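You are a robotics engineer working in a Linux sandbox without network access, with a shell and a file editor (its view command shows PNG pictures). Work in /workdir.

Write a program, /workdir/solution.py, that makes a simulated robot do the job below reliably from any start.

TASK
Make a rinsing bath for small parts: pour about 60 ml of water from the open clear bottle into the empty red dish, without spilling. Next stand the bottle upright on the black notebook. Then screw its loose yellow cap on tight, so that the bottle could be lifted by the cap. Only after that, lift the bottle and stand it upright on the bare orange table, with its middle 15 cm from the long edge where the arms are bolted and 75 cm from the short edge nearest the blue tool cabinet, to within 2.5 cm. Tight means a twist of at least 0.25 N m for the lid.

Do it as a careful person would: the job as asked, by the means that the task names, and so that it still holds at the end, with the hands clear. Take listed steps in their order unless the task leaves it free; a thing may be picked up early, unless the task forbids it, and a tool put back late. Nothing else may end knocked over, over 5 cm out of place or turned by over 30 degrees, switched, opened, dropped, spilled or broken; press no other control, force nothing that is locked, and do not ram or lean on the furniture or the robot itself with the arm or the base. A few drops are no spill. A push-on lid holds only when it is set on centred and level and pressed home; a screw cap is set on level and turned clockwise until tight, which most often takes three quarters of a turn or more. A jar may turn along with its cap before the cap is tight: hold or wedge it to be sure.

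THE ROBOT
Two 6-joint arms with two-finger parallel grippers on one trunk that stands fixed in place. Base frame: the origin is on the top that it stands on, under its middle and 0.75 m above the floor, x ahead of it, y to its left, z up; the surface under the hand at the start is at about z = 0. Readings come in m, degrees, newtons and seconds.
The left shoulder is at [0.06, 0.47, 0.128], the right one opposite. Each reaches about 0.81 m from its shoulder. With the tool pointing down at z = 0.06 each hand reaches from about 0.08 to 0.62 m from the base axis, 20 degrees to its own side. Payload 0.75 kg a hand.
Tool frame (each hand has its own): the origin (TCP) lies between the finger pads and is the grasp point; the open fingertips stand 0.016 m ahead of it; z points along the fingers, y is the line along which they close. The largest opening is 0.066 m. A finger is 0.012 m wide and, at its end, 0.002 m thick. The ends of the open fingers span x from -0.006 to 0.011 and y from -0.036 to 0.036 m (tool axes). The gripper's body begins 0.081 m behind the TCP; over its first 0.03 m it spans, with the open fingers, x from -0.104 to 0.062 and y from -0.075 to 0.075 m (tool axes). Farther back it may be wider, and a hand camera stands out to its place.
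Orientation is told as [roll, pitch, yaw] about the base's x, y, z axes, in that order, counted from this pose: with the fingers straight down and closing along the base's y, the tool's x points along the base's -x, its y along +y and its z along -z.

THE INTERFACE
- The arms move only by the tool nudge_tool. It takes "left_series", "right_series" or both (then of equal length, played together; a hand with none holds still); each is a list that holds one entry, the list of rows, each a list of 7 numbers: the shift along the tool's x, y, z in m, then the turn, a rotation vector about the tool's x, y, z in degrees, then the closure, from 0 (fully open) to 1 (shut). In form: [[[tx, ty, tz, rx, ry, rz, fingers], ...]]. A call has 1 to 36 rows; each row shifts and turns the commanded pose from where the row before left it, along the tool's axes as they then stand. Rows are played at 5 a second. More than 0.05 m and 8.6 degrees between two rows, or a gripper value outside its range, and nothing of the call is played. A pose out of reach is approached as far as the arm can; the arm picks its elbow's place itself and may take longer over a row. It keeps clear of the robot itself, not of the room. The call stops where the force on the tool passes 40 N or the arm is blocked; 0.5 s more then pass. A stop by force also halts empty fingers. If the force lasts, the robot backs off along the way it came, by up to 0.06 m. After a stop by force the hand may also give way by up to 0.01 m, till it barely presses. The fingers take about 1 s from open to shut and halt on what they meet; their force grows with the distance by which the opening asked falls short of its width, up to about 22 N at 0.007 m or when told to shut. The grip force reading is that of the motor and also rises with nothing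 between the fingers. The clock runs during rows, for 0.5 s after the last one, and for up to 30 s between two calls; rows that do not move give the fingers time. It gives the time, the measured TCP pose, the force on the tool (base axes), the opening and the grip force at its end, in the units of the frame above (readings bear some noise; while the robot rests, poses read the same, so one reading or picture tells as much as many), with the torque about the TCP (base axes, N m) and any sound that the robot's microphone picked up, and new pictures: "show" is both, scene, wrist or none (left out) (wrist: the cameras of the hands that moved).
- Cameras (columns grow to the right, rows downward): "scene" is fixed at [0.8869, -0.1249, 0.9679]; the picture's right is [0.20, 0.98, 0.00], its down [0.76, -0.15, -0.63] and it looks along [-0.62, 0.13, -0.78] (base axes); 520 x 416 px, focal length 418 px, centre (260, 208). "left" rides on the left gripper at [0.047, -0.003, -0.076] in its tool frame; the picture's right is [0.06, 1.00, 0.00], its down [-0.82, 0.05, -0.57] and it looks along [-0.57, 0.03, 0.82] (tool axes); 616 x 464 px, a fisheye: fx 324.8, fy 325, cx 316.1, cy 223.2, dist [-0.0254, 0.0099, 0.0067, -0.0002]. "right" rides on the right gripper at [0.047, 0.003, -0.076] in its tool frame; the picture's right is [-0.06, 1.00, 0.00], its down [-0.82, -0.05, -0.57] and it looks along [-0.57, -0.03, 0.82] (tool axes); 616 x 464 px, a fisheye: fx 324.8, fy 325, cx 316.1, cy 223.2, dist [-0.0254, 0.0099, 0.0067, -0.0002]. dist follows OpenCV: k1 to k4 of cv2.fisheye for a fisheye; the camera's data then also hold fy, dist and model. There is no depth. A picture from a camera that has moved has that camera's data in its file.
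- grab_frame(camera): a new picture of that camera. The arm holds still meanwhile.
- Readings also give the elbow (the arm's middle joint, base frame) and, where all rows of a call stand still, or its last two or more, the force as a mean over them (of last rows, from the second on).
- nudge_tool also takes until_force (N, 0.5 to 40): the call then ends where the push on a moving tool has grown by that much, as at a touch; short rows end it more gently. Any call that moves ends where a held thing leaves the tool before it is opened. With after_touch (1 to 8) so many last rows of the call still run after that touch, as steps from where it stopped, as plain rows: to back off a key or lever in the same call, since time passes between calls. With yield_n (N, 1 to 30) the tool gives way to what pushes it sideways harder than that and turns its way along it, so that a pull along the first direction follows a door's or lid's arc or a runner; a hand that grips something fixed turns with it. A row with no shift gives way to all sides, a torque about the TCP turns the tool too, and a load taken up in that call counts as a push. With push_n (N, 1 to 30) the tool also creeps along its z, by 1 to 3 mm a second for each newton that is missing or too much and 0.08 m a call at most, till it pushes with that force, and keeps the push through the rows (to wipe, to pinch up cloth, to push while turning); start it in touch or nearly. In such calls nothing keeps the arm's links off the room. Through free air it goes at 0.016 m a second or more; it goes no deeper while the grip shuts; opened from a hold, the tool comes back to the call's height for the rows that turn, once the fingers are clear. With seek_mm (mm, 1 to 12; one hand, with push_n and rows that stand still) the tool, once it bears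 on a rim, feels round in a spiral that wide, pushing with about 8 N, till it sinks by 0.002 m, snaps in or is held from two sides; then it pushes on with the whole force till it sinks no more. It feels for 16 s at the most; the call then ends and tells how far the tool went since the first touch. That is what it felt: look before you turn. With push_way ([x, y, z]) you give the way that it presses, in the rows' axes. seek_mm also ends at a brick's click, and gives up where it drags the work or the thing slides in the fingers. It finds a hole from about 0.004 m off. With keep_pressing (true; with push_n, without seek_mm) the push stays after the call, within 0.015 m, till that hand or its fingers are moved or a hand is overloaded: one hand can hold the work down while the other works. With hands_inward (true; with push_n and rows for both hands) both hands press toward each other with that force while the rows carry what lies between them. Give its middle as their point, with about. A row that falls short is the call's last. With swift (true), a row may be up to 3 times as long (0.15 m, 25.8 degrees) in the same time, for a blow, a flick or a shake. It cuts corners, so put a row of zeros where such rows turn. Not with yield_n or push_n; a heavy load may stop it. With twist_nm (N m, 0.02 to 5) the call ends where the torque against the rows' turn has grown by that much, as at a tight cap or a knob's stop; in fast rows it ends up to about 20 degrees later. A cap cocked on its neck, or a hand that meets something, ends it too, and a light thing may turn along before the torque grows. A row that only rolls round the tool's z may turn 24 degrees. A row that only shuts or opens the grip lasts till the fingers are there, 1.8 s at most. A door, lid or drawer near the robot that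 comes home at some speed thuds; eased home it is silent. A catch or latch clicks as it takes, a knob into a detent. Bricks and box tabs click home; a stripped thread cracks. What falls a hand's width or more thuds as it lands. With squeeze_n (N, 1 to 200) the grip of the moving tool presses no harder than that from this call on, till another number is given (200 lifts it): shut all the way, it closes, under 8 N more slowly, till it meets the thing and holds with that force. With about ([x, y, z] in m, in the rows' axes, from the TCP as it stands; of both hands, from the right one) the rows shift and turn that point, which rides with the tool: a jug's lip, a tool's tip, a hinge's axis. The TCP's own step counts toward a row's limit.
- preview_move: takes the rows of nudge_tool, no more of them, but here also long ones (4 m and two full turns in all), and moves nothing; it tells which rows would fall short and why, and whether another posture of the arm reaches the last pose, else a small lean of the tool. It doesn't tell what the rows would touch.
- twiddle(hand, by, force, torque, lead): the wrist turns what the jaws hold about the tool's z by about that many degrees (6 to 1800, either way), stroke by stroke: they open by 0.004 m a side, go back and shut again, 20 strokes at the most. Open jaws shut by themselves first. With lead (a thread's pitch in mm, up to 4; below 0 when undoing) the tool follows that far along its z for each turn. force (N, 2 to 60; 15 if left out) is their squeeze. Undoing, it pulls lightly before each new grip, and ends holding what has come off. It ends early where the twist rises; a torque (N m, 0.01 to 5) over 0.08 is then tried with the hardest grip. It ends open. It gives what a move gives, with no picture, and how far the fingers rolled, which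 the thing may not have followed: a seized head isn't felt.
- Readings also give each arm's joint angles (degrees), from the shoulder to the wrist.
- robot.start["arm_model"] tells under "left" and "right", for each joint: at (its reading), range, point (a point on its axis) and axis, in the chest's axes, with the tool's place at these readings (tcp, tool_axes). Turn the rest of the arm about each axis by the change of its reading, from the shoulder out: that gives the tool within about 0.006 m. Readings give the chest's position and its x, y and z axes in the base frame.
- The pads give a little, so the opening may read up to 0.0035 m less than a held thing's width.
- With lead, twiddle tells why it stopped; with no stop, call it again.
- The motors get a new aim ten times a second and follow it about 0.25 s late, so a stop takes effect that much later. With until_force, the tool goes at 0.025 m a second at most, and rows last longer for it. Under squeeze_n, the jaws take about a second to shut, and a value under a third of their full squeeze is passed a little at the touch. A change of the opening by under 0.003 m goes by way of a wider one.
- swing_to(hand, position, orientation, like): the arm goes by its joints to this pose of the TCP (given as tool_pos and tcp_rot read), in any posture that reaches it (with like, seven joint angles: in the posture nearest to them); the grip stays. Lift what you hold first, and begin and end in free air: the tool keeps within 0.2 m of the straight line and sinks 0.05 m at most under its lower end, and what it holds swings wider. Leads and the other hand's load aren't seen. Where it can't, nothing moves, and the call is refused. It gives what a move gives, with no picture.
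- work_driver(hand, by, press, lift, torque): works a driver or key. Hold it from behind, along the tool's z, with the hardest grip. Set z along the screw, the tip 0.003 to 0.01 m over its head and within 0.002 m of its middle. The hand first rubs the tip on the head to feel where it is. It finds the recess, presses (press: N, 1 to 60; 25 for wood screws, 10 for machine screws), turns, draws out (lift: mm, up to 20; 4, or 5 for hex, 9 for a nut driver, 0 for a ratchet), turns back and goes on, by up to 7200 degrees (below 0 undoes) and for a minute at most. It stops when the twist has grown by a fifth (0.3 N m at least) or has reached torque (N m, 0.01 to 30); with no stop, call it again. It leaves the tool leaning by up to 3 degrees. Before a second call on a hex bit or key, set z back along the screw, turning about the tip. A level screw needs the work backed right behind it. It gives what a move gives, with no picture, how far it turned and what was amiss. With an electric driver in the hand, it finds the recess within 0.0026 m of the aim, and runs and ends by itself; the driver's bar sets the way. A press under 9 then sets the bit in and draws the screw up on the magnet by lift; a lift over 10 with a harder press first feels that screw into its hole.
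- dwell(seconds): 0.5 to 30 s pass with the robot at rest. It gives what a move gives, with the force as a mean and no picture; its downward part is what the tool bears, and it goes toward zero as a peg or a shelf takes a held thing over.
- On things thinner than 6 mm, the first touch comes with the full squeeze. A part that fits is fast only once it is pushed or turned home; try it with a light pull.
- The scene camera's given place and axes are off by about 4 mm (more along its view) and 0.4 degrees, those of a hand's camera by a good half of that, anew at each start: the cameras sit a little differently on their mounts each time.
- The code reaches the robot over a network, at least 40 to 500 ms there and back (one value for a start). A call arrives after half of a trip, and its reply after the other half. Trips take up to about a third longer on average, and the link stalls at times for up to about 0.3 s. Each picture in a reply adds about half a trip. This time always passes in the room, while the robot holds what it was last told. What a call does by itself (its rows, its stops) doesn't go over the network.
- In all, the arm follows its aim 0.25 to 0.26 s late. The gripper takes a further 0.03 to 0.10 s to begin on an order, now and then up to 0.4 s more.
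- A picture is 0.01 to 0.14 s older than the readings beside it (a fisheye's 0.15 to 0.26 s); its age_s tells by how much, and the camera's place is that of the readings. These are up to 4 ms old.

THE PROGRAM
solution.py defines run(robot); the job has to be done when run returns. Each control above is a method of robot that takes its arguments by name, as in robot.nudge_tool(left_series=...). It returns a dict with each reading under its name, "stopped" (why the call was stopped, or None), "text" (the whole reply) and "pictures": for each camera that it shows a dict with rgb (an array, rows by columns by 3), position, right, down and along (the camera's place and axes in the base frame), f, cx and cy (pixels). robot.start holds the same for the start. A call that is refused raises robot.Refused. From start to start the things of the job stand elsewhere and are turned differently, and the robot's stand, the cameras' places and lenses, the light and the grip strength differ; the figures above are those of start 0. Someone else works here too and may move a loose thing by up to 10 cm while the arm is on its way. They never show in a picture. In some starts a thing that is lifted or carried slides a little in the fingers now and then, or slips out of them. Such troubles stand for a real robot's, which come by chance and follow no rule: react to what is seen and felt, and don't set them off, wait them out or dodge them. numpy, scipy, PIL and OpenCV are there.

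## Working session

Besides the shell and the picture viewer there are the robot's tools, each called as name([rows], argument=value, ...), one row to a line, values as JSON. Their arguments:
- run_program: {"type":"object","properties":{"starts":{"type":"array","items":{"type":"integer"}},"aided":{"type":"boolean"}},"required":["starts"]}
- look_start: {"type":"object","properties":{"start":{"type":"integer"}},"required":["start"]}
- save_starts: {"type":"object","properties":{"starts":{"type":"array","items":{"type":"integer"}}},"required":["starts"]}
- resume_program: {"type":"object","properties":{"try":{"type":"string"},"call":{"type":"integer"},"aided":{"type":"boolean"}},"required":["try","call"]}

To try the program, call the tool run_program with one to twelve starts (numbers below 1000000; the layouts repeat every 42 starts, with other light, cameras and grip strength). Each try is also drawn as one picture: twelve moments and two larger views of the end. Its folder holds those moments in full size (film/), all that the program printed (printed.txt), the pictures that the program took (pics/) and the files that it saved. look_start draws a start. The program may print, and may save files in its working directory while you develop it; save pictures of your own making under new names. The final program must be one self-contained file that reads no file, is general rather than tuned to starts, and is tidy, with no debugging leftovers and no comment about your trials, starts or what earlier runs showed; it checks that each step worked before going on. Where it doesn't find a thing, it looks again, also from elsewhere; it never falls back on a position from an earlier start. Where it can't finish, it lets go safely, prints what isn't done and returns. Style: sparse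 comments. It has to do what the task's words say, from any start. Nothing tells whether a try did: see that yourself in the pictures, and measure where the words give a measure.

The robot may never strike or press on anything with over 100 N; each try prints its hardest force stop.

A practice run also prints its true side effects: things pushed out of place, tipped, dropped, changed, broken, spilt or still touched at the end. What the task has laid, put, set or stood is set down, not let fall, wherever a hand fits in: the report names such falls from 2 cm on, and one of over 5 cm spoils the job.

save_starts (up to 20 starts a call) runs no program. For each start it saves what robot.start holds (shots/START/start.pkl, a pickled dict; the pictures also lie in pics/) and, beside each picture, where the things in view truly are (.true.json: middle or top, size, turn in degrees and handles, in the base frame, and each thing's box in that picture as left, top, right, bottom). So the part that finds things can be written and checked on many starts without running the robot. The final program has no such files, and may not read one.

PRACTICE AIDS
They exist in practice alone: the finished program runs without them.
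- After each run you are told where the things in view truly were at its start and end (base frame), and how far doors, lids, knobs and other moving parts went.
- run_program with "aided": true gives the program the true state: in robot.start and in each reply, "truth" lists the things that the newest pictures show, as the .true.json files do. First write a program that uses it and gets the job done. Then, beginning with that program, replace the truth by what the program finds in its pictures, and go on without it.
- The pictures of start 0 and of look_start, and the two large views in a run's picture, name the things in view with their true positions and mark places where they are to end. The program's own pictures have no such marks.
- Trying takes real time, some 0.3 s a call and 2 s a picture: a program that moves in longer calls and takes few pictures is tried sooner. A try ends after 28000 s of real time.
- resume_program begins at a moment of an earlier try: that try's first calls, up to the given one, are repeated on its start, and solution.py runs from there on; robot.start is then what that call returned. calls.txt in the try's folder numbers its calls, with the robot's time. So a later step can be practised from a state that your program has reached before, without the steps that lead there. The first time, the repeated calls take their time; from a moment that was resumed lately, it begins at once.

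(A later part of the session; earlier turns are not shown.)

```bash
cd /workdir; ls; ls src dev; wc -l src/*.py; cat src/a_base.py src/b_arm.py
```

```text
dev
pics
runs
shots
solution.py
src
start0
dev:
build.py
cam.py
crop.py
d1.py
d2.py
d3.py
d4.py
d5.py
d6.py
dry.py
e1.py
e2.py
e3.py
e4.py
e5.py
e6.py
e7.py
e8.py
e9.py
ed.py
exp1.py
exp10.py
exp11.py
exp12.py
exp13.py
exp14.py
exp15.py
exp16.py
exp2.py
exp3.py
exp4.py
exp5.py
exp6.py
exp7.py
exp8.py
exp9.py
f_job_v1.txt
feas.py
g1.py
gt.pkl
gt.py
gt2.py
gt3.py
gt4.pkl
gt4.py
gt5.py
h1.py
h2.py
j1.py
k0.py
lab.py
lib0.py
lib1.py
lib2.py
n.sh
notes.sh
p1.py
pics.py
prof.py
reach.py
sh.py
sheet.py
sheet0.png
sheet1.png
sheet2.png
sheet3.png
src_v2
t1.py
t2.py
t3.py
tab.py
torque.py
tw.py
v.png
v0.py
v2.png
x0.py

src:
a_base.py
b_arm.py
c_view.py
d_find.py
e_calib.py
f_job.py
   83 src/a_base.py
  239 src/b_arm.py
  141 src/c_view.py
  187 src/d_find.py
   49 src/e_calib.py
  553 src/f_job.py
 1252 total
"""Pour 60 ml into the dish, cap the bottle on the notebook, then stand it at its place on the table."""
import cv2
import numpy as np
from scipy.ndimage import gaussian_filter1d
from scipy.optimize import least_squares
from scipy.spatial.transform import Rotation
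import pickle  #D
np.set_printoptions(precision=4, suppress=True, linewidth=250)  #D
NOTES = []; TAG = ['']  #D
def tag(t): TAG[0] = t; note('==', t)  #D
def note(*a):  #D
    if not NOTES: NOTES.append(open('notes.txt', 'w'))  #D
    print(*a, file=NOTES[0], flush=True)  #D

UP = np.array([0.0, 0.0, 1.0])


class Failed(Exception):
    pass


# ---------------------------------------------------------------- geometry

def turn(v):
    """Rotation matrix of a rotation vector in degrees."""
    return cv2.Rodrigues(np.radians(np.asarray(v, float)))[0]


def turn_of(R):
    return Rotation.from_matrix(R).as_rotvec(degrees=True)


def Ry(a):
    return turn([0, a, 0])


def Rz(a):
    return turn([0, 0, a])


def tool_axes(heading, down, roll=0.0):
    return Rz(heading) @ Ry(90 + down) @ Rz(roll)


def way(heading):
    return Rz(heading)[:, 0]


def bearing(v):
    return np.degrees(np.arctan2(v[1], v[0]))


def wrap(a):
    return (a + 180) % 360 - 180


def norm(v):
    return np.linalg.norm(v, axis=-1)


def flat(v):
    return np.array([v[0], v[1], 0.0])


def circle(radius, z=0.0, n=72):
    a = np.linspace(0, 2 * np.pi, n, endpoint=False)
    return np.stack([radius * np.cos(a), radius * np.sin(a), np.full(n, z)], -1)


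def grid(centre, half, step):
    axes = [c + np.arange(-h, h + 1e-9, step) if h else [c] for c, h in zip(centre, half)]
    return np.stack(np.meshgrid(*axes, indexing='ij'), -1).reshape(-1, 3)


def robust_fit(residual, x, scale, rounds=5):
    x = np.array(x, float)
    for _ in range(rounds):
        r = residual(x)
        J = np.stack([(residual(x + 1e-5 * e) - r) / 1e-5 for e in np.eye(len(x))], 1)
        w = 1 / np.sqrt(1 + (r / scale) ** 2)
        x -= np.linalg.lstsq(J * w[:, None], r * w, rcond=None)[0]
    return x


# ---------------------------------------------------------------- arms

UPPER_ARM = np.array([0.0595, 0.0, 0.3])
FOREARM, HAND = 0.3, 0.1997
OPEN, FINGERTIP = 0.066, 0.016
STIFFNESS = np.array([100, 200, 400, 30, 60, 10.4])  # N m per radian
MOVING_JOINTS = [0, 1, 3, 4, 5, 6]


def camera_pose(picture):
    axes = np.array([picture['right'], picture['down'], picture['along']], float).T
    return np.array(picture['position'], float), Rotation.from_matrix(axes).as_matrix()


class Arm:
    """Moves one arm by aims in joint space, corrected for its joint offsets and its sag."""

    def __init__(self, robot, side):
        self.robot, self.side = robot, side
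        model = robot.start['arm_model'][side]
        self.shoulder = np.array(model['point'][1]) + robot.start['chest position']
        self.range = np.array(model['range'])[MOVING_JOINTS]
        self.offset, self.lift = np.zeros(6), 0.0
        self.read(robot.start)
        self.closure = 0.0
        self.closure = 0.0 if self.width > 0.063 else 1.0 if self.reply[side + '_grip_force'] > 5 else 1 - self.width / 0.066  #D
        p, R = self.forward(self.q)
        c, axes = camera_pose(robot.start['pictures'][side]) if side in robot.start['pictures'] else camera_pose(robot.grab_frame(camera=side)['pictures'][side])  #D
        #R c, axes = camera_pose(robot.start['pictures'][side])
        self.read_mount = self.mount = (R.T @ (c - p), R.T @ axes)
        self.home = self.q.copy()
        self.resync()

    def forward(self, q):
        swing = Rz(q[0])
        fore = swing @ Ry(q[1] + q[2])
        R = fore @ Rz(q[3]) @ Ry(q[4]) @ Rz(q[5])
        return self.shoulder + swing @ Ry(q[1]) @ UPPER_ARM + fore[:, 2] * FOREARM + R[:, 2] * HAND, R

    def inverse(self, p, R, near):
        wrist = p - R[:, 2] * HAND - self.shoulder
        far, upper = norm(wrist), norm(UPPER_ARM)

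        def corner(a, b):
            return np.degrees(np.arccos(np.clip((a * a + far * far - b * b) / (2 * a * far), -1, 1)))

        lean = np.degrees(np.arccos(wrist[2] / far))
        q2 = lean - corner(upper, FOREARM) - np.degrees(np.arctan2(UPPER_ARM[0], UPPER_ARM[2]))
        fore = lean + corner(FOREARM, upper)
        M = (Rz(bearing(wrist)) @ Ry(fore)).T @ R
        a, b, c = bearing(M[:, 2]), np.degrees(np.arccos(np.clip(M[2, 2], -1, 1))), bearing([-M[2, 0], M[2, 1]])
        steps = [wrap(np.array(w) - near[3:]) for w in ((a, b, c), (a + 180, -b, c + 180))]
        return np.r_[bearing(wrist), q2, fore - q2, near[3:] + min(steps, key=lambda s: np.abs(s).sum())]

    def pose(self, q):
        p, R = self.forward(q)
        return p + UP * self.lift, R

    def solve(self, p, R, near=None):
        return self.inverse(p - UP * self.lift, R, self.goal if near is None else near)

    def facing(self, p, down=90.0, roll=0.0):
        """Joint angles with the tool at p, pointing away from the shoulder and down."""
        heading = bearing(p - self.shoulder)
        return self.solve(p, tool_axes(heading, down, roll), np.array([heading, 0, 90, 0, 100, roll]))

    def sideways(self, p, down):
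        """Joint angles with the tool at p, turned to the left far enough for the wrist to stay off the shoulder."""
        radial = bearing(p - self.shoulder)
        for heading in radial + np.arange(40, 120, 5):
            if norm(flat(p - self.shoulder) - way(heading) * HAND) > 0.16:
                break
        return self.solve(p, tool_axes(heading, down), np.array([radial, 0, 130, 100, 80, -120]))

    def polar(self, radius, heading, z):
        return flat(self.shoulder) + way(heading) * radius + UP * z

    def margin(self, q):
        """Degrees left to the nearest joint limit."""
        q = q - self.offset
        return min(np.minimum(q - self.range[:, 0], self.range[:, 1] - q).min(), q[2] - 20)

    def read(self, reply):
        self.reply = reply
        R = Rotation.from_euler('xyz', reply[self.side + '_tcp_rot'], degrees=True).as_matrix() @ Ry(180)
        joints = np.array(reply[self.side + '_joint angles'])[MOVING_JOINTS]
        self.q = self.inverse(np.array(reply[self.side + '_tool_pos']), R, joints)
        self.width = reply[self.side + '_width']
        self.load, self.twist = reply[self.side + '_ft_force'][2], reply[self.side + '_ft_torque'][2]
        self.p, self.R = self.pose(self.q + self.offset)

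    def resync(self):
        self.sent, self.goal, self.trim = self.q.copy(), self.q + self.offset, np.zeros(6)

    @property
    def aim(self):
        return self.pose(self.goal)

    def line(self, poses, step=0.03, swing=6.0):
        q, (p0, R0), path = self.goal, self.aim, []
        for p1, R1 in poses:
            spin = turn_of(R0.T @ R1)
            n = max(1, int(np.ceil(max(norm(p1 - p0) / step, norm(spin) / swing) - 1e-6)))
            for u in np.arange(1, n + 1) / n:
                q = self.solve(p0 + (p1 - p0) * u, R0 @ turn(spin * u), q)
                path.append(q)
            p0, R0 = p1, R1
        return path

    def arc(self, *stations, step=0.03, swing=7.0):
        path = []
        for a, b in zip((self.goal,) + stations, stations):
            poses = [self.forward(a + (b - a) * u) for u in np.linspace(0, 1, 9)]
            n = 8 * max(max(norm(s[0] - r[0]) / step, norm(turn_of(r[1].T @ s[1])) / swing)
                        for r, s in zip(poses, poses[1:]))
            n = int(max(n, np.abs(b - a).max() / (1.5 * swing))) + 1
            path += [a + (b - a) * i / n for i in range(1, n + 1)]
        return path

    def play(self, path, **options):
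        """Follow a path of joint angles. False if the robot stopped on the way."""
        if min(self.margin(q) for q in path) < -1:
            note('LIMIT', [q for q in path if self.margin(q) < -1][0])  #D
            raise Failed('a pose is out of reach')
        for first in range(0, len(path), 36):
            rows, (p0, R0) = [], self.forward(self.sent)
            for q in path[first:first + 36]:
                self.goal, self.sent = q, q - self.offset + self.trim
                p1, R1 = self.forward(self.sent)
                rows.append([float(x) for x in (*(R0.T @ (p1 - p0)), *turn_of(R0.T @ R1), self.closure)])
                p0, R0 = p1, R1
            self.read(self.robot.nudge_tool(**{self.side + '_series': [rows]}, **options))
            self.say('  .', len(rows))  #D
            if self.reply['stopped']:
                self.resync()
                return False
        return True

    def follow(self, path):
        if not self.play(path):
            raise Failed('the arm was stopped on its way')

    def go(self, p, R=None, step=0.03, swing=6.0):
        self.follow(self.line([(p, self.aim[1] if R is None else R)], step, swing))

    def settle(self, tries=2, within=0.0015):
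        for _ in range(tries):
            p, R = self.aim
            if norm(p - self.p) < within and norm(turn_of(self.R.T @ R)) < 0.6:
                break
            self.trim += self.goal - self.offset - self.q
            self.play([self.goal])

    def levers(self):
        """How far the tool goes for a radian of each joint."""
        p = self.forward(self.q)[0]
        return np.array([self.forward(self.q + np.degrees(1e-4) * e)[0] - p for e in np.eye(6)]) / 1e-4

    def coax(self, miss, within=0.0005):
        """Wind up the base and the wrist, which move in jerks, against a level miss. False if there is none."""
        levers = self.levers()[[0, 4], :2]
        short = np.linalg.solve(levers.T, miss[:2]) * norm(levers)
        step = np.sign(short) * np.maximum(0.6 * np.abs(short), 0.0005) * (np.abs(short) > within)
        self.trim[[0, 4]] += np.degrees(step / norm(levers))
        return step.any()

    def steer(self, p):
        for _ in range(20):
            if not self.coax(p - self.p):
                break
            self.follow([self.goal])

    def descend(self, p):
        """Bring the upright tool down closely to p, learning on the way how far it trails."""
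        self.go(p + UP * 0.022, step=0.008)
        for above in (0.013, 0.006):
            self.go(p + UP * above, step=0.003)
            self.trim += self.goal - self.offset - self.q
        self.go(p, step=0.002)
        self.steer(p)

    def roll(self, angle, swing=8.0):
        return self.arc(np.r_[self.goal[:5], angle], swing=swing)

    def touch_down(self, depth, step=0.002):
        """Go down until the tool stops following or bears on something. False if it met nothing."""
        heights, loads = [self.p[2]], []
        for _ in range(int(depth / step)):
            if not self.play(self.line([(self.aim[0] - UP * step, self.aim[1])])):
                return True
            heights.append(self.p[2])
            loads.append(self.load)
            if len(loads) > 2 and (heights[-4] - heights[-1] < 1.3 * step or loads[-1] - max(loads[-3:-1]) > 10):
                return True
        return False

    def lean(self, newtons):
        """Press down that much harder by winding up the joints' springs, which keeps the tool in its place."""
        self.trim -= np.degrees(self.levers()[:, 2] * newtons / STIFFNESS)
        return self.play([self.goal] * 2)

    def grip(self, closure):
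        self.closure = closure
        self.play([self.goal])

    def wait(self, seconds):
        self.read(self.robot.dwell(seconds=seconds))

    def picture(self):
        """A new picture and the joint angles at which it was taken."""
        reply = self.robot.grab_frame(camera=self.side)  #D
        picture = reply['pictures'][self.side]  #D
        #R picture = self.robot.grab_frame(camera=self.side)['pictures'][self.side]
        c, axes = camera_pose(picture)
        R = axes @ self.read_mount[1].T
        self.q = self.inverse(c - R @ self.read_mount[0], R, self.q)
        self.p, self.R = self.pose(self.q + self.offset)
        self.keep(picture, reply.get('truth'))  #D
        return picture, self.q

    def camera(self, q):
        p, R = self.pose(q + self.offset)
        return p + R @ self.mount[0], R @ self.mount[1]

    def look(self):
        picture, q = self.picture()
        return View(picture, *self.camera(q), self.width)

    def keep(self, picture, truth):  #D
        with open('log.pkl', 'ab') as f: pickle.dump(dict(side=self.side, pic=picture, q=self.q, cam=self.camera(self.q), p=self.p, R=self.R, truth=truth, closure=self.closure, width=self.width, tag=TAG[0], t=self.reply['t'], offset=self.offset, lift=self.lift, mount=self.mount), f)  #D
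        NOTES.append(0) if NOTES else note('start')  #D
        note('  pic', len(NOTES) - 2, self.side, *[(t['name'][-6:], t['centre'], t.get('yaw'), t.get('tilt')) for t in truth or [] if t['name'] in ('water bottle', 'lid')])  #D

    def say(self, *tag):  #D
        d = self.reply; p, R = self.aim; s = self.side  #D
        extra = [l for l in d['text'].split('\n') if not l.startswith(('left_', 'right_', 'chest', 't:', 'right joints', 'left joints', 'stops so far'))]  #D
        note(*tag, s[0], 't', d['t'], 'p', self.p, 'e', np.round((p - self.p) * 1000, 1), np.round(turn_of(R @ self.R.T), 1), 'q', self.q.round(1), 'F', d[s + '_ft_force'], 'Tz', d[s + '_ft_torque'][2], 'w', self.width, d[s + '_grip_force'], d['stopped'] or '', *extra)  #D
```

```bash
cd /workdir; cat src/f_job.py
```

```text
# ---------------------------------------------------------------- the job

VOLUME = 60.0
FROM_LONG_EDGE, FROM_SHORT_EDGE = 0.15, 0.75
TIGHT = 0.25

# Places of the hand for looking: distance and bearing from the shoulder, height, pitch and roll.
LOOKOUTS = [(0.22, 15, 0.33, 103, 0), (0.2, 35, 0.29, 105, 0), (0.33, 25, 0.33, 90, -140), (0.28, 55, 0.35, 100, -60),
            (0.24, 75, 0.33, 100, 60), (0.22, 82, 0.35, 100, 0), (0.2, 100, 0.37, 100, 0)]
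CORNER_LOOKOUTS = [(0.33, -95, 0.33, 100, 0), (0.34, -88, 0.28, 92, 0)]
SENTRY = np.array([0.2, -0.07, 0.3])  # where the left hand looks on from, above the bottle's height
LANE = 0.175  # lower down it comes in along this x, between the pole and the rover
TRAVEL_HEIGHT, CARRY_HEIGHT = 0.3, 0.095
GRIP_HEIGHT, GRIP_PITCH = 0.078, 20.0  # at the water's centre of mass, so that the bottle does not swing in the fingers
CAP_GRIP = 0.0185
RIM_ABOVE_RING = 0.011


class Job:
    def __init__(self, robot):
        self.arm, self.eye = Arm(robot, 'right'), Arm(robot, 'left')
        self.places, self.goal = {}, None
        self.sentry, self.sighted, self.doubted = None, {}, {}
        self.held, self.taken_from = None, None
        self.hold, self.label, self.cap_in_hand = None, None, None
        self.capped = self.troubled = False

    # ---- looking

    def lookout(self, radius, heading, z, down, roll):
        arm = self.arm
        return np.minimum(arm.facing(arm.polar(radius, heading, z), down, roll), arm.range[:, 1] + arm.offset - 2)

    def overlook(self, point):
        arm = self.arm
        far = norm(flat(point - arm.shoulder))
        radius = np.clip(far, 0.2, 0.3)
        down = min(np.degrees(np.arctan2(0.33 - point[2], far - radius)) + 10, 105)
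        return self.lookout(radius, bearing(point - arm.shoulder), 0.33, down, 0)

    def look_from(self, q):
        self.arm.follow(self.arm.arc(q))
        return self.arm.look()

    def locate(self, name):
        tag('locate ' + name)  #D
        find, middle, _ = THINGS[name]
        near = self.places.get(name, middle)[:3]
        for q in [self.overlook(near)] + [self.lookout(*place) for place in LOOKOUTS]:
            found = find(self.look_from(q), near, 0.2)
            if found is not None and norm(found[:3] - near) > 0.03:
                found = find(self.look_from(self.overlook(found[:3])), found[:3], 0.03)
            if found is not None:
                self.places[name] = found
                return found
        raise Failed(f'the {name} is not to be seen')

    def pinpoint(self, fit, guess, rolls, by_size):
        """Place of a thing under the hand, from pictures at several rolls. Also trues up the camera's mount."""
        arm, rows, sides = self.arm, [[0, 0, 0, 0.1, 0]], [[0]]
        for angle in rolls:
            arm.follow(arm.roll(angle))
            view = self.look()
            found = fit(view, guess)
            if found is None:
                raise Failed('a thing under the hand went out of sight')
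            axes = np.linalg.svd((found - view.c)[None])[2] * [[by_size], [1], [1]]
            rows.append(np.c_[axes, -axes @ arm.R[:, :2]])
            sides.append(axes @ found)
        x, misfit = np.linalg.lstsq(np.vstack(rows), np.concatenate(sides), rcond=None)[:2]
        note('pinpoint', x, np.sqrt(misfit))  #D
        if misfit[0] > 0.002 ** 2 or abs(x[2] - guess[2]) > 0.015:
            raise Failed('the pictures of a thing under the hand disagree')
        arm.mount = (arm.mount[0] + [x[3], x[4], 0], arm.mount[1])
        return x[:3]

    def look(self):
        arm = self.arm
        view = arm.look()
        if self.held == 'cap':
            view.hide(arm.p + (self.cap_in_hand + CAP * [1.04, 1.04, -1]) @ arm.R.T)
        return view

    def survey(self):
        tag('survey')  #D
        arm, shots = self.arm, []
        for place in CORNER_LOOKOUTS[:1] + LOOKOUTS:
            arm.follow(arm.arc(self.lookout(*place)))
            shots.append(arm.picture())
        self.places = calibrate(arm, shots[1:])
        long = self.table_edge(shots[-2], LOOKOUTS[:3:-1], arm.shoulder + [-0.17, 0.25, 0], 180)
        short = self.table_edge(shots[0], CORNER_LOOKOUTS[::-1], arm.shoulder + [0, -0.5, 0], -90)
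        self.goal = np.linalg.solve([long[1], short[1], UP],
                                    [long[0] @ long[1] - FROM_LONG_EDGE, short[0] @ short[1] - FROM_SHORT_EDGE, 0])
        note('goal', self.goal)  #D

    def table_edge(self, shot, lookouts, near, facing):
        edge = find_table_edge(View(shot[0], *self.arm.camera(shot[1])), flat(near), facing)
        for place in lookouts:
            edge = edge or find_table_edge(self.look_from(self.lookout(*place)), flat(near), facing)
        if edge is None:
            raise Failed('an edge of the table is not to be seen')
        return edge

    # ---- the left hand's camera, which sees what the carried bottle hides from the right one

    def move_eye(self, q):
        eye = self.eye
        if np.abs(eye.goal - q).max() > 0.1:
            folded = [np.r_[b[0], eye.home[1:]] for a, b in ((eye.goal, q), (q, eye.goal)) if abs(a[0] - eye.home[0]) < 20]
            eye.follow(eye.arc(*folded, q))

    def sight(self, *names):
        """Find things, and note how they look from the sentry's place, to tell later whether they have been moved."""
        for name in names:
            self.locate(name)
        tag('sight')  #D
        self.arm.follow(self.arm.arc(self.arm.home))
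        ahead = np.mean([self.places[name][:3] for name in names], 0) - SENTRY
        down = np.degrees(np.arctan2(-ahead[2], norm(ahead[:2]))) + 11
        self.sentry = self.eye.solve(SENTRY, tool_axes(bearing(ahead), down), self.eye.home)
        self.move_eye(self.sentry)
        view, book = self.eye.look(), self.places['notebook']
        self.sighted['notebook'] = find_book(view, book[:3], 0.048, [book[5]], 0.1)
        if 'dish' in names:
            self.sighted['dish'] = find_dish(view, self.places['dish'][:3], 0.06)
        note('sighted', {n: None if f is None else (f - self.places[n]).round(3) for n, f in self.sighted.items()})  #D
        self.move_eye(self.eye.home)

    def check_place(self, name, fit):
        before, place = self.sighted[name], self.places[name]
        # A thing that was in doubt once and has been found in the same place since needs no second look.
        if before is None or norm((self.doubted.get(name, np.inf) - place)[:2]) < 0.01:
            return
        self.move_eye(self.sentry)
        now = fit(self.eye.look(), before)
        note('moved', name, None if now is None else (now - before).round(3))  #D
        if now is None or norm((now - before)[:2]) > 0.012:
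            self.doubted[name] = place
            raise Failed(f'the {name} is not where it was seen')

    def watch(self, dish):
        eye = self.eye
        for down, distance in ((50, 0.22), (44, 0.24), (38, 0.26), (36, 0.28), (36, 0.31), (36, 0.35), (36, 0.4)):
            heading = -np.degrees(np.arccos(np.clip((dish[0] - LANE) / distance, -0.8, 0.8)))
            R = tool_axes(heading, down)
            q = eye.solve(dish - way(heading) * distance + UP * 0.58 * distance - R @ eye.mount[0], R, eye.home)
            if eye.margin(q) > 4:
                break
        self.move_eye(q)

    def gauge(self, near):
        """The dish's middle as the left hand sees it, and the water in it."""
        view = self.eye.look()
        rim = find_dish(view, near, 0.06, 0.03)
        if rim is None:
            raise Failed('the dish is not to be seen from the left hand')
        return rim[:3], water_in(view, rim)

    # ---- the bottle

    def swing(self, p, R, swing=3.0):
        """Carry the bottle to a pose, keeping it away from the arm's own shoulder."""
        arm = self.arm
        p0, R0 = arm.aim
        middle = (p0 + p) / 2
        out = flat(middle - arm.shoulder)
        if norm(p - p0) > 0.1 and norm(out) < 0.22:
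            middle += out * (0.22 / norm(out) - 1)
        arm.follow(arm.line([(middle, R0 @ turn(turn_of(R0.T @ R) / 2)), (p, R)], 0.015, swing))

    def see_hold(self):
        """Look how the bottle sits in the fingers. False if it has slid too far to be tilted."""
        arm = self.arm
        if arm.width < 0.045:
            raise Failed('the bottle has slipped out of the fingers')
        self.hold = self.label.hold(arm.look(), arm.p, arm.R) or (SHOULDER_HEIGHT, 0.0, self.hold[2])
        height, depth, pitch = self.hold
        return height < GRIP_HEIGHT + 0.018 and depth < 0.01 and abs(pitch - GRIP_PITCH) < 18

    def upright(self, foot):
        """The tool's pose with the held bottle upright on a point."""
        height, depth, pitch = self.hold
        heading = bearing(self.arm.pose(self.arm.sideways(foot + UP * height, pitch))[1][:, 2])
        return foot + UP * height - way(heading) * depth, tool_axes(heading, pitch)

    def find_bottle(self):
        """Middle of the bottle's foot."""
        name = 'cap' if self.capped else 'bottle'
        foot = self.locate(name) - UP * RING_HEIGHT
        if foot[2] > BOOK_TOP / 2 and not self.on_notebook(foot, 0):
            self.places[name][2] = RING_HEIGHT + 0.004
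            foot = self.locate(name) - UP * RING_HEIGHT
        return foot

    def take_bottle(self):
        arm, foot = self.arm, self.find_bottle()
        tag('take bottle')  #D
        bar, thick = (RING_HEIGHT + CAP_HEIGHT / 2, CAP_HEIGHT + 0.003) if self.capped else (RING_HEIGHT, 0.002)
        grasp = arm.sideways(foot + UP * GRIP_HEIGHT, GRIP_PITCH)
        R = arm.pose(grasp)[1]
        heading = bearing(R[:, 2])
        arm.follow(arm.arc(arm.solve(foot - way(heading) * 0.1 + UP * 0.29, tool_axes(heading, 30), grasp)))
        for back, trust in ((0.08, 0.0), (0.0, 0.5)):
            arm.go(foot - way(heading) * back + UP * (bar - R[2] @ arm.mount[0]), R, step=0.015)
            arm.settle()
            neck = find_bar(arm.look(), foot + UP * bar, thick)
            if neck is None:
                raise Failed('the bottle is not where it was seen')
            foot = foot + flat(neck - foot) - way(heading) * (1 - trust) * (way(heading) @ (neck - foot))
        arm.go(foot + UP * 0.15, step=0.008)
        arm.settle()
        arm.go(foot + UP * GRIP_HEIGHT, step=0.006)
        arm.settle(1, 0.003)
        arm.grip(1)
        if not 0.055 < arm.width < 0.0645:
            raise Failed('the fingers did not close on the bottle')
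        self.held, self.taken_from, self.hold = 'bottle', foot, (GRIP_HEIGHT, 0.0, GRIP_PITCH)
        self.label = Label(arm.look(), arm.p, arm.R, self.hold)
        for lift, step in ((0.03, 0.005), (CARRY_HEIGHT, 0.01)):
            arm.go(foot + UP * (self.hold[0] + lift), step=step)
            if not self.see_hold() or self.hold[0] > GRIP_HEIGHT + 0.012:
                raise Failed('the bottle has slid in the fingers')

    def raise_bottle(self):
        arm = self.arm
        heading = bearing(arm.aim[1][:, 1]) - 90
        self.swing(flat(arm.aim[0]) + UP * (self.hold[0] + CARRY_HEIGHT), tool_axes(heading, self.hold[2]))
        self.see_hold()

    def bring_bottle(self, foot):
        self.swing(*self.upright(flat(foot) + UP * CARRY_HEIGHT))
        self.see_hold()
        self.arm.go(*self.upright(foot + UP * 0.04), step=0.01, swing=3)
        self.arm.settle()

    def stand_bottle(self, foot):
        arm = self.arm
        self.see_hold()
        arm.go(*self.upright(foot + UP * 0.02), step=0.006, swing=2)
        if not arm.touch_down(0.1):
            raise Failed('the bottle met nothing to stand on')
        arm.go(arm.aim[0] + UP * 0.004)
        self.places['cap' if self.capped else 'bottle'] = foot + UP * RING_HEIGHT
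        self.let_go()

    def let_go(self):
        """Open the hand, and take it up and away from what stands between or under its fingers."""
        arm = self.arm
        if arm.closure:
            arm.grip(0)
        self.held = None
        p, R = arm.aim
        if R[2, 2] > -0.95 and p[2] < RING_HEIGHT:
            heading = bearing(R[:, 2])
            arm.go(p - R[:, 2] * 0.06, step=0.008)
            arm.go(flat(p) - way(heading) * 0.09 + UP * TRAVEL_HEIGHT, tool_axes(heading, 35))
        elif p[2] < 0.15:
            arm.go(p + UP * 0.03, step=0.008)
            arm.follow(arm.arc(arm.facing(flat(p) + UP * 0.17), arm.facing(flat(p) + UP * TRAVEL_HEIGHT)))
        elif p[2] < TRAVEL_HEIGHT - 0.02:
            arm.go(flat(p) + UP * (TRAVEL_HEIGHT - 0.015), step=0.01)

    # ---- pouring

    def tilt(self, *tilts, swing=3.0):
        """Tilt the bottle with its mouth over the dish and its foot clear of the table."""
        dish, (height, depth, pitch) = self.places['dish'][:3], self.hold
        heading = bearing(dish - self.arm.shoulder) + 75
        spot = flat(dish) - way(heading) * (BOTTLE_HEIGHT - height + 0.015)
        for tilt in tilts:
            z = 0.098 + depth + height * max(np.cos(np.radians(tilt)) - 0.2, 0) * 1.25
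            self.swing(spot + UP * z, tool_axes(heading, pitch + tilt), swing)

    def pour(self):
        arm = self.arm
        self.sight('notebook', 'dish')
        self.take_bottle()
        tag('pour')  #D
        self.tilt(15, 45)
        self.check_place('dish', fit_dish)
        self.tilt(66)
        arm.settle()
        self.watch(self.places['dish'][:3])
        first, volume = self.gauge(self.places['dish'][:3])
        tilt, before = 78.0, self.hold
        while volume < VOLUME - 5:
            if not self.see_hold():
                raise Failed('the bottle has slid in the fingers')
            if tilt > 105:
                raise Failed('no water comes')
            if np.all(np.abs(np.subtract(self.hold, before)) < [0.005, 0.005, 5]):
                self.hold = before
            else:
                tilt, before = min(tilt, 78.0), self.hold
            self.tilt(tilt, swing=2)
            arm.wait(3)
            note('TILT', tilt)  #D
            self.tilt(tilt - 7, swing=2)
            arm.wait(4)
            middle, volume = self.gauge(first)
            note('VOLUME', round(volume, 1))  #D
            if norm(middle - first) > 0.015:
                raise Failed('the dish has moved')
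            tilt += 2.0 if volume < 8 else np.clip((VOLUME - 5 - volume) / 20, 0.1, 2)
        self.volume = volume  #D
        self.raise_bottle()

    # ---- the notebook

    def spot_on_notebook(self):
        """A point well inside its cover, as far from the rover and as easy to reach as may be."""
        book = self.places['notebook']
        spots = placed(book, grid([0, 0, 0], [0.008, 0.028, 0], 0.004))
        crowded = np.maximum(spots[:, 1] - self.goal[1] + 0.07, 0)
        far = np.maximum(norm((spots - self.arm.shoulder)[:, :2]) - 0.42, 0)
        return spots[np.argmin(crowded + far + 0.3 * norm(spots - book[:3]))]

    def on_notebook(self, foot, margin):
        book = self.places['notebook']
        note('on book', (foot - book[:3]) @ Rz(book[5]))  #D
        return np.all(np.abs((foot - book[:3]) @ Rz(book[5]))[:2] < BOOK_HALF - margin)

    def stand_on_notebook(self):
        if not self.held:
            self.sight('notebook')
            self.take_bottle()
        tag('notebook')  #D
        self.move_eye(self.sentry)
        self.bring_bottle(self.spot_on_notebook())
        self.check_place('notebook', fit_book)
        self.stand_bottle(self.spot_on_notebook())
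        self.move_eye(self.eye.home)
        if not self.on_notebook(self.find_bottle(), 0.025):
            raise Failed('the bottle is not well on the notebook')

    # ---- the cap

    def take_cap(self):
        arm = self.arm
        cap = self.locate('cap')
        tag('take cap')  #D
        arm.follow(arm.arc(arm.facing(cap + UP * 0.25), arm.facing(cap + UP * 0.15), arm.facing(cap + UP * 0.07)))
        arm.settle(1, 0.004)
        cap = find_cap(arm.look(), cap, 0.03)
        if cap is None:
            raise Failed('the cap is not where it was seen')
        cap = self.pinpoint(fit_cap, cap, (70, -70, 0), 0.3)
        arm.descend(cap + UP * CAP_GRIP)
        for _ in range(3):
            cap = fit_cap(arm.look(), cap)
            if cap is None:
                raise Failed('the cap is not where it was seen')
            self.cap_in_hand = (cap - arm.p) @ arm.R * [1, 0, 1]
            note('cap in hand', (cap - arm.p) @ arm.R)  #D
            if norm(flat(cap - arm.p)) < 0.0009:
                break
            arm.steer(cap)
        arm.grip(1)
        if not 0.027 < arm.width < 0.034:
            raise Failed('the fingers did not close on the cap')
        self.held, self.taken_from = 'cap', cap
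        self.see_cap()
        arm.go(cap + UP * 0.06, step=0.008)
        self.see_cap()
        arm.follow(arm.arc(arm.facing(cap + UP * 0.17), arm.facing(flat(cap) + UP * TRAVEL_HEIGHT)))
        self.see_cap()

    def held_cap(self):
        return self.arm.p + self.arm.R @ self.cap_in_hand

    def see_cap(self):
        arm = self.arm
        if arm.width < 0.027:
            raise Failed('the cap has slipped out of the fingers')
        view = arm.look()  #D
        seen = fit_cap(view, self.held_cap())  #D
        note('SEE CAP', None if seen is None else np.round((seen - arm.p) @ arm.R * 1000, 1))  #D

    def seat_cap(self):
        arm, ring = self.arm, self.places['bottle']
        tag('seat cap')  #D
        hover = UP * (0.045 + CAP_GRIP)
        arm.follow(arm.arc(arm.facing(ring + hover, roll=80)))
        arm.settle(1, 0.004)
        self.see_cap()
        ring = find_ring(self.look(), ring, 0.03)
        if ring is None:
            raise Failed('the bottle is not where it was seen')
        arm.go(ring + hover)
        ring = self.places['bottle'] = self.pinpoint(fit_ring, ring, (80, -40, -160), 0)
        for _ in range(4):
            arm.descend(ring + UP * (RIM_ABOVE_RING + 0.005) - arm.R @ self.cap_in_hand)
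            seen = fit_ring(self.look(), ring, (0, 1), 5)
            ring = ring if seen is None else seen
            arm.steer(ring - arm.R @ self.cap_in_hand)
            if self.feel_for_neck(ring):
                arm.touch_down(0.012, 0.0015)
                arm.look()  #D
                note('HEIGHT', np.round((self.held_cap() - ring) * 1000, 1))  #D
                return
        raise Failed('the cap does not go over the neck')

    def feel_for_neck(self, ring):
        """Lower the cap lightly, rolling it to and fro so that it can slide on the rim, until it drops over the neck."""
        arm, tries = self.arm, 0
        give = (arm.levers()[:, 2] ** 2 / STIFFNESS).sum()
        for i in range(40):
            miss = ring - self.held_cap()
            note('FEEL', tries, np.round(-miss * 1000, 1), round((arm.p - arm.aim[0])[2] / give, 1))  #D
            if -miss[2] < RIM_ABOVE_RING - 0.003:
                return True
            bearing_down = (arm.p - arm.aim[0])[2] > 5 * give
            tries += bearing_down
            arm.coax(miss + way(tries // 4 * 137) * min(tries // 4, 3) * 0.0005)
            goal = arm.solve(arm.aim[0] - UP * 0.001 * (not bearing_down), arm.aim[1])
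            arm.follow([np.r_[goal[:5], -160 + 4 * (-1) ** i]])
        return False

    def run_cap_down(self):
        arm = self.arm
        tag('screw')  #D
        arm.lean(14)
        for angle in range(-130, 171, 30):
            arm.follow(arm.roll(angle, 5))
            if arm.twist > 0.15:
                break
            if angle in (-70, 20, 110): arm.look()  #D
        arm.look()  #D
        self.places['cap'] = self.held_cap()
        note('HEIGHT', np.round((self.places['cap'] - self.places['bottle']) * 1000, 1))  #D
        arm.lean(-18)
        arm.grip(0.25)
        self.held, self.capped = None, True

    def centre_over_cap(self):
        arm, cap = self.arm, self.places['cap']
        arm.go(flat(arm.aim[0]) + UP * max(arm.aim[0][2], cap[2] + 0.055), step=0.008)
        arm.follow(arm.arc(arm.facing(cap + UP * 0.055, roll=-170), swing=8))
        for half in (0.024, 0.003, 0.003):
            cap = find_cap(arm.look(), cap, half)
            if cap is None:
                raise Failed('the cap is not to be seen on the bottle')
            self.places['cap'] = cap
            if half > 0.01:
                arm.descend(cap + UP * (CAP_HEIGHT + FINGERTIP + 0.007))
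            elif norm(flat(cap - arm.p)) < 0.001:
                break
            arm.steer(cap)

    def tighten(self):
        """Turn the cap with the fingertips pressed on its top: the same push holds the bottle on the notebook."""
        tag('tighten')  #D
        arm = self.arm
        self.centre_over_cap()
        arm.grip(0.65)
        idle = []
        for angle in (-165, -160, -155):
            arm.follow(arm.roll(angle, 3))
            idle.append(arm.twist)
        if not arm.touch_down(0.018):
            raise Failed('the fingers did not meet the cap')
        arm.look()  #D
        push, twist = 22, 0.0
        free = arm.lean(push)
        while free and arm.goal[5] < 145 and push < 45 and twist < TIGHT + 0.07:
            free = arm.play(arm.roll(arm.goal[5] + 24, 3))
            twist = arm.twist - np.mean(idle)
            note('TWIST', push, round(twist, 3))  #D
            arm.look()  #D
            if free and 0.11 < twist < TIGHT + 0.07:
                more = np.clip((TIGHT + 0.09 - twist) * 60, 2, 6)
                push, free = push + more, arm.lean(more)
        arm.resync()
        arm.go(arm.p + UP * 0.012, step=0.004)
        arm.grip(0.25)
        arm.look()  #D
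        self.twist = twist  #D
        if twist < TIGHT + 0.03:
            raise Failed('the cap is not tight')

    def close(self):
        if self.troubled and not self.on_notebook(self.find_bottle(), 0.025):
            self.stand_on_notebook()
        if not self.capped:
            self.take_cap()
            self.seat_cap()
            self.run_cap_down()
        self.tighten()

    def carry(self):
        self.take_bottle()
        tag('carry')  #D
        self.bring_bottle(self.goal)
        self.stand_bottle(self.goal)
        foot = self.find_bottle()
        note('END', foot, self.goal)  #D
        if norm(flat(foot - self.goal)) > 0.012:
            raise Failed('the bottle is not at its place')

    # ---- after a mishap

    def recover(self):
        """Put back what the hand still holds, and take both hands clear."""
        tag('recover')  #D
        arm, self.troubled = self.arm, True
        if self.held:
            arm.grip(1)
        if self.held == 'bottle' and arm.width > 0.045:
            if norm(flat(arm.aim[0] - self.taken_from)) > 0.02:
                self.raise_bottle()
                self.move_eye(self.eye.home)
                self.bring_bottle(self.taken_from)
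            self.stand_bottle(self.taken_from)
        elif self.held == 'cap' and arm.width > 0.02:
            cap = self.taken_from
            if norm(flat(arm.aim[0] - cap)) > 0.02:
                arm.go(flat(arm.aim[0]) + UP * TRAVEL_HEIGHT, step=0.01)
                arm.follow(arm.arc(*(arm.facing(cap + UP * z) for z in (TRAVEL_HEIGHT, 0.17))))
            arm.follow(arm.arc(arm.facing(cap + UP * (CAP_GRIP + 0.02)), step=0.015))
            arm.touch_down(0.04)
        self.let_go()
        self.move_eye(self.eye.home)


def run(robot):
    job = Job(robot)
    steps = [('look over the table', job.survey),
             ('pour the water into the dish', job.pour),
             ('stand the bottle on the notebook', job.stand_on_notebook),
             ('screw the cap on tight', job.close),
             ('stand the bottle at its place on the table', job.carry)]
    troubles = []
    while steps and len(troubles) < 3:  #D
    #R while steps and len(troubles) < 5:
        try:
            steps[0][1]()
            steps, troubles = steps[1:], []
        except (Failed, robot.Refused) as trouble:
            troubles.append(trouble)
            print('*', TAG[0], trouble); note('FAILED', trouble); job.arm.look()  #D
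            try:
                job.recover()
            except (Failed, robot.Refused) as trouble:
                troubles.append(trouble)
                print('**', TAG[0], trouble); note('FAILED', trouble)  #D
    if steps:
        print(f"Not done: {'; '.join(what for what, _ in steps)} ({troubles[-1]}).")
    else:
        job.arm.play(job.arm.arc(job.arm.home))
        print('ok', round(job.volume), round(job.twist, 2))  #D
```

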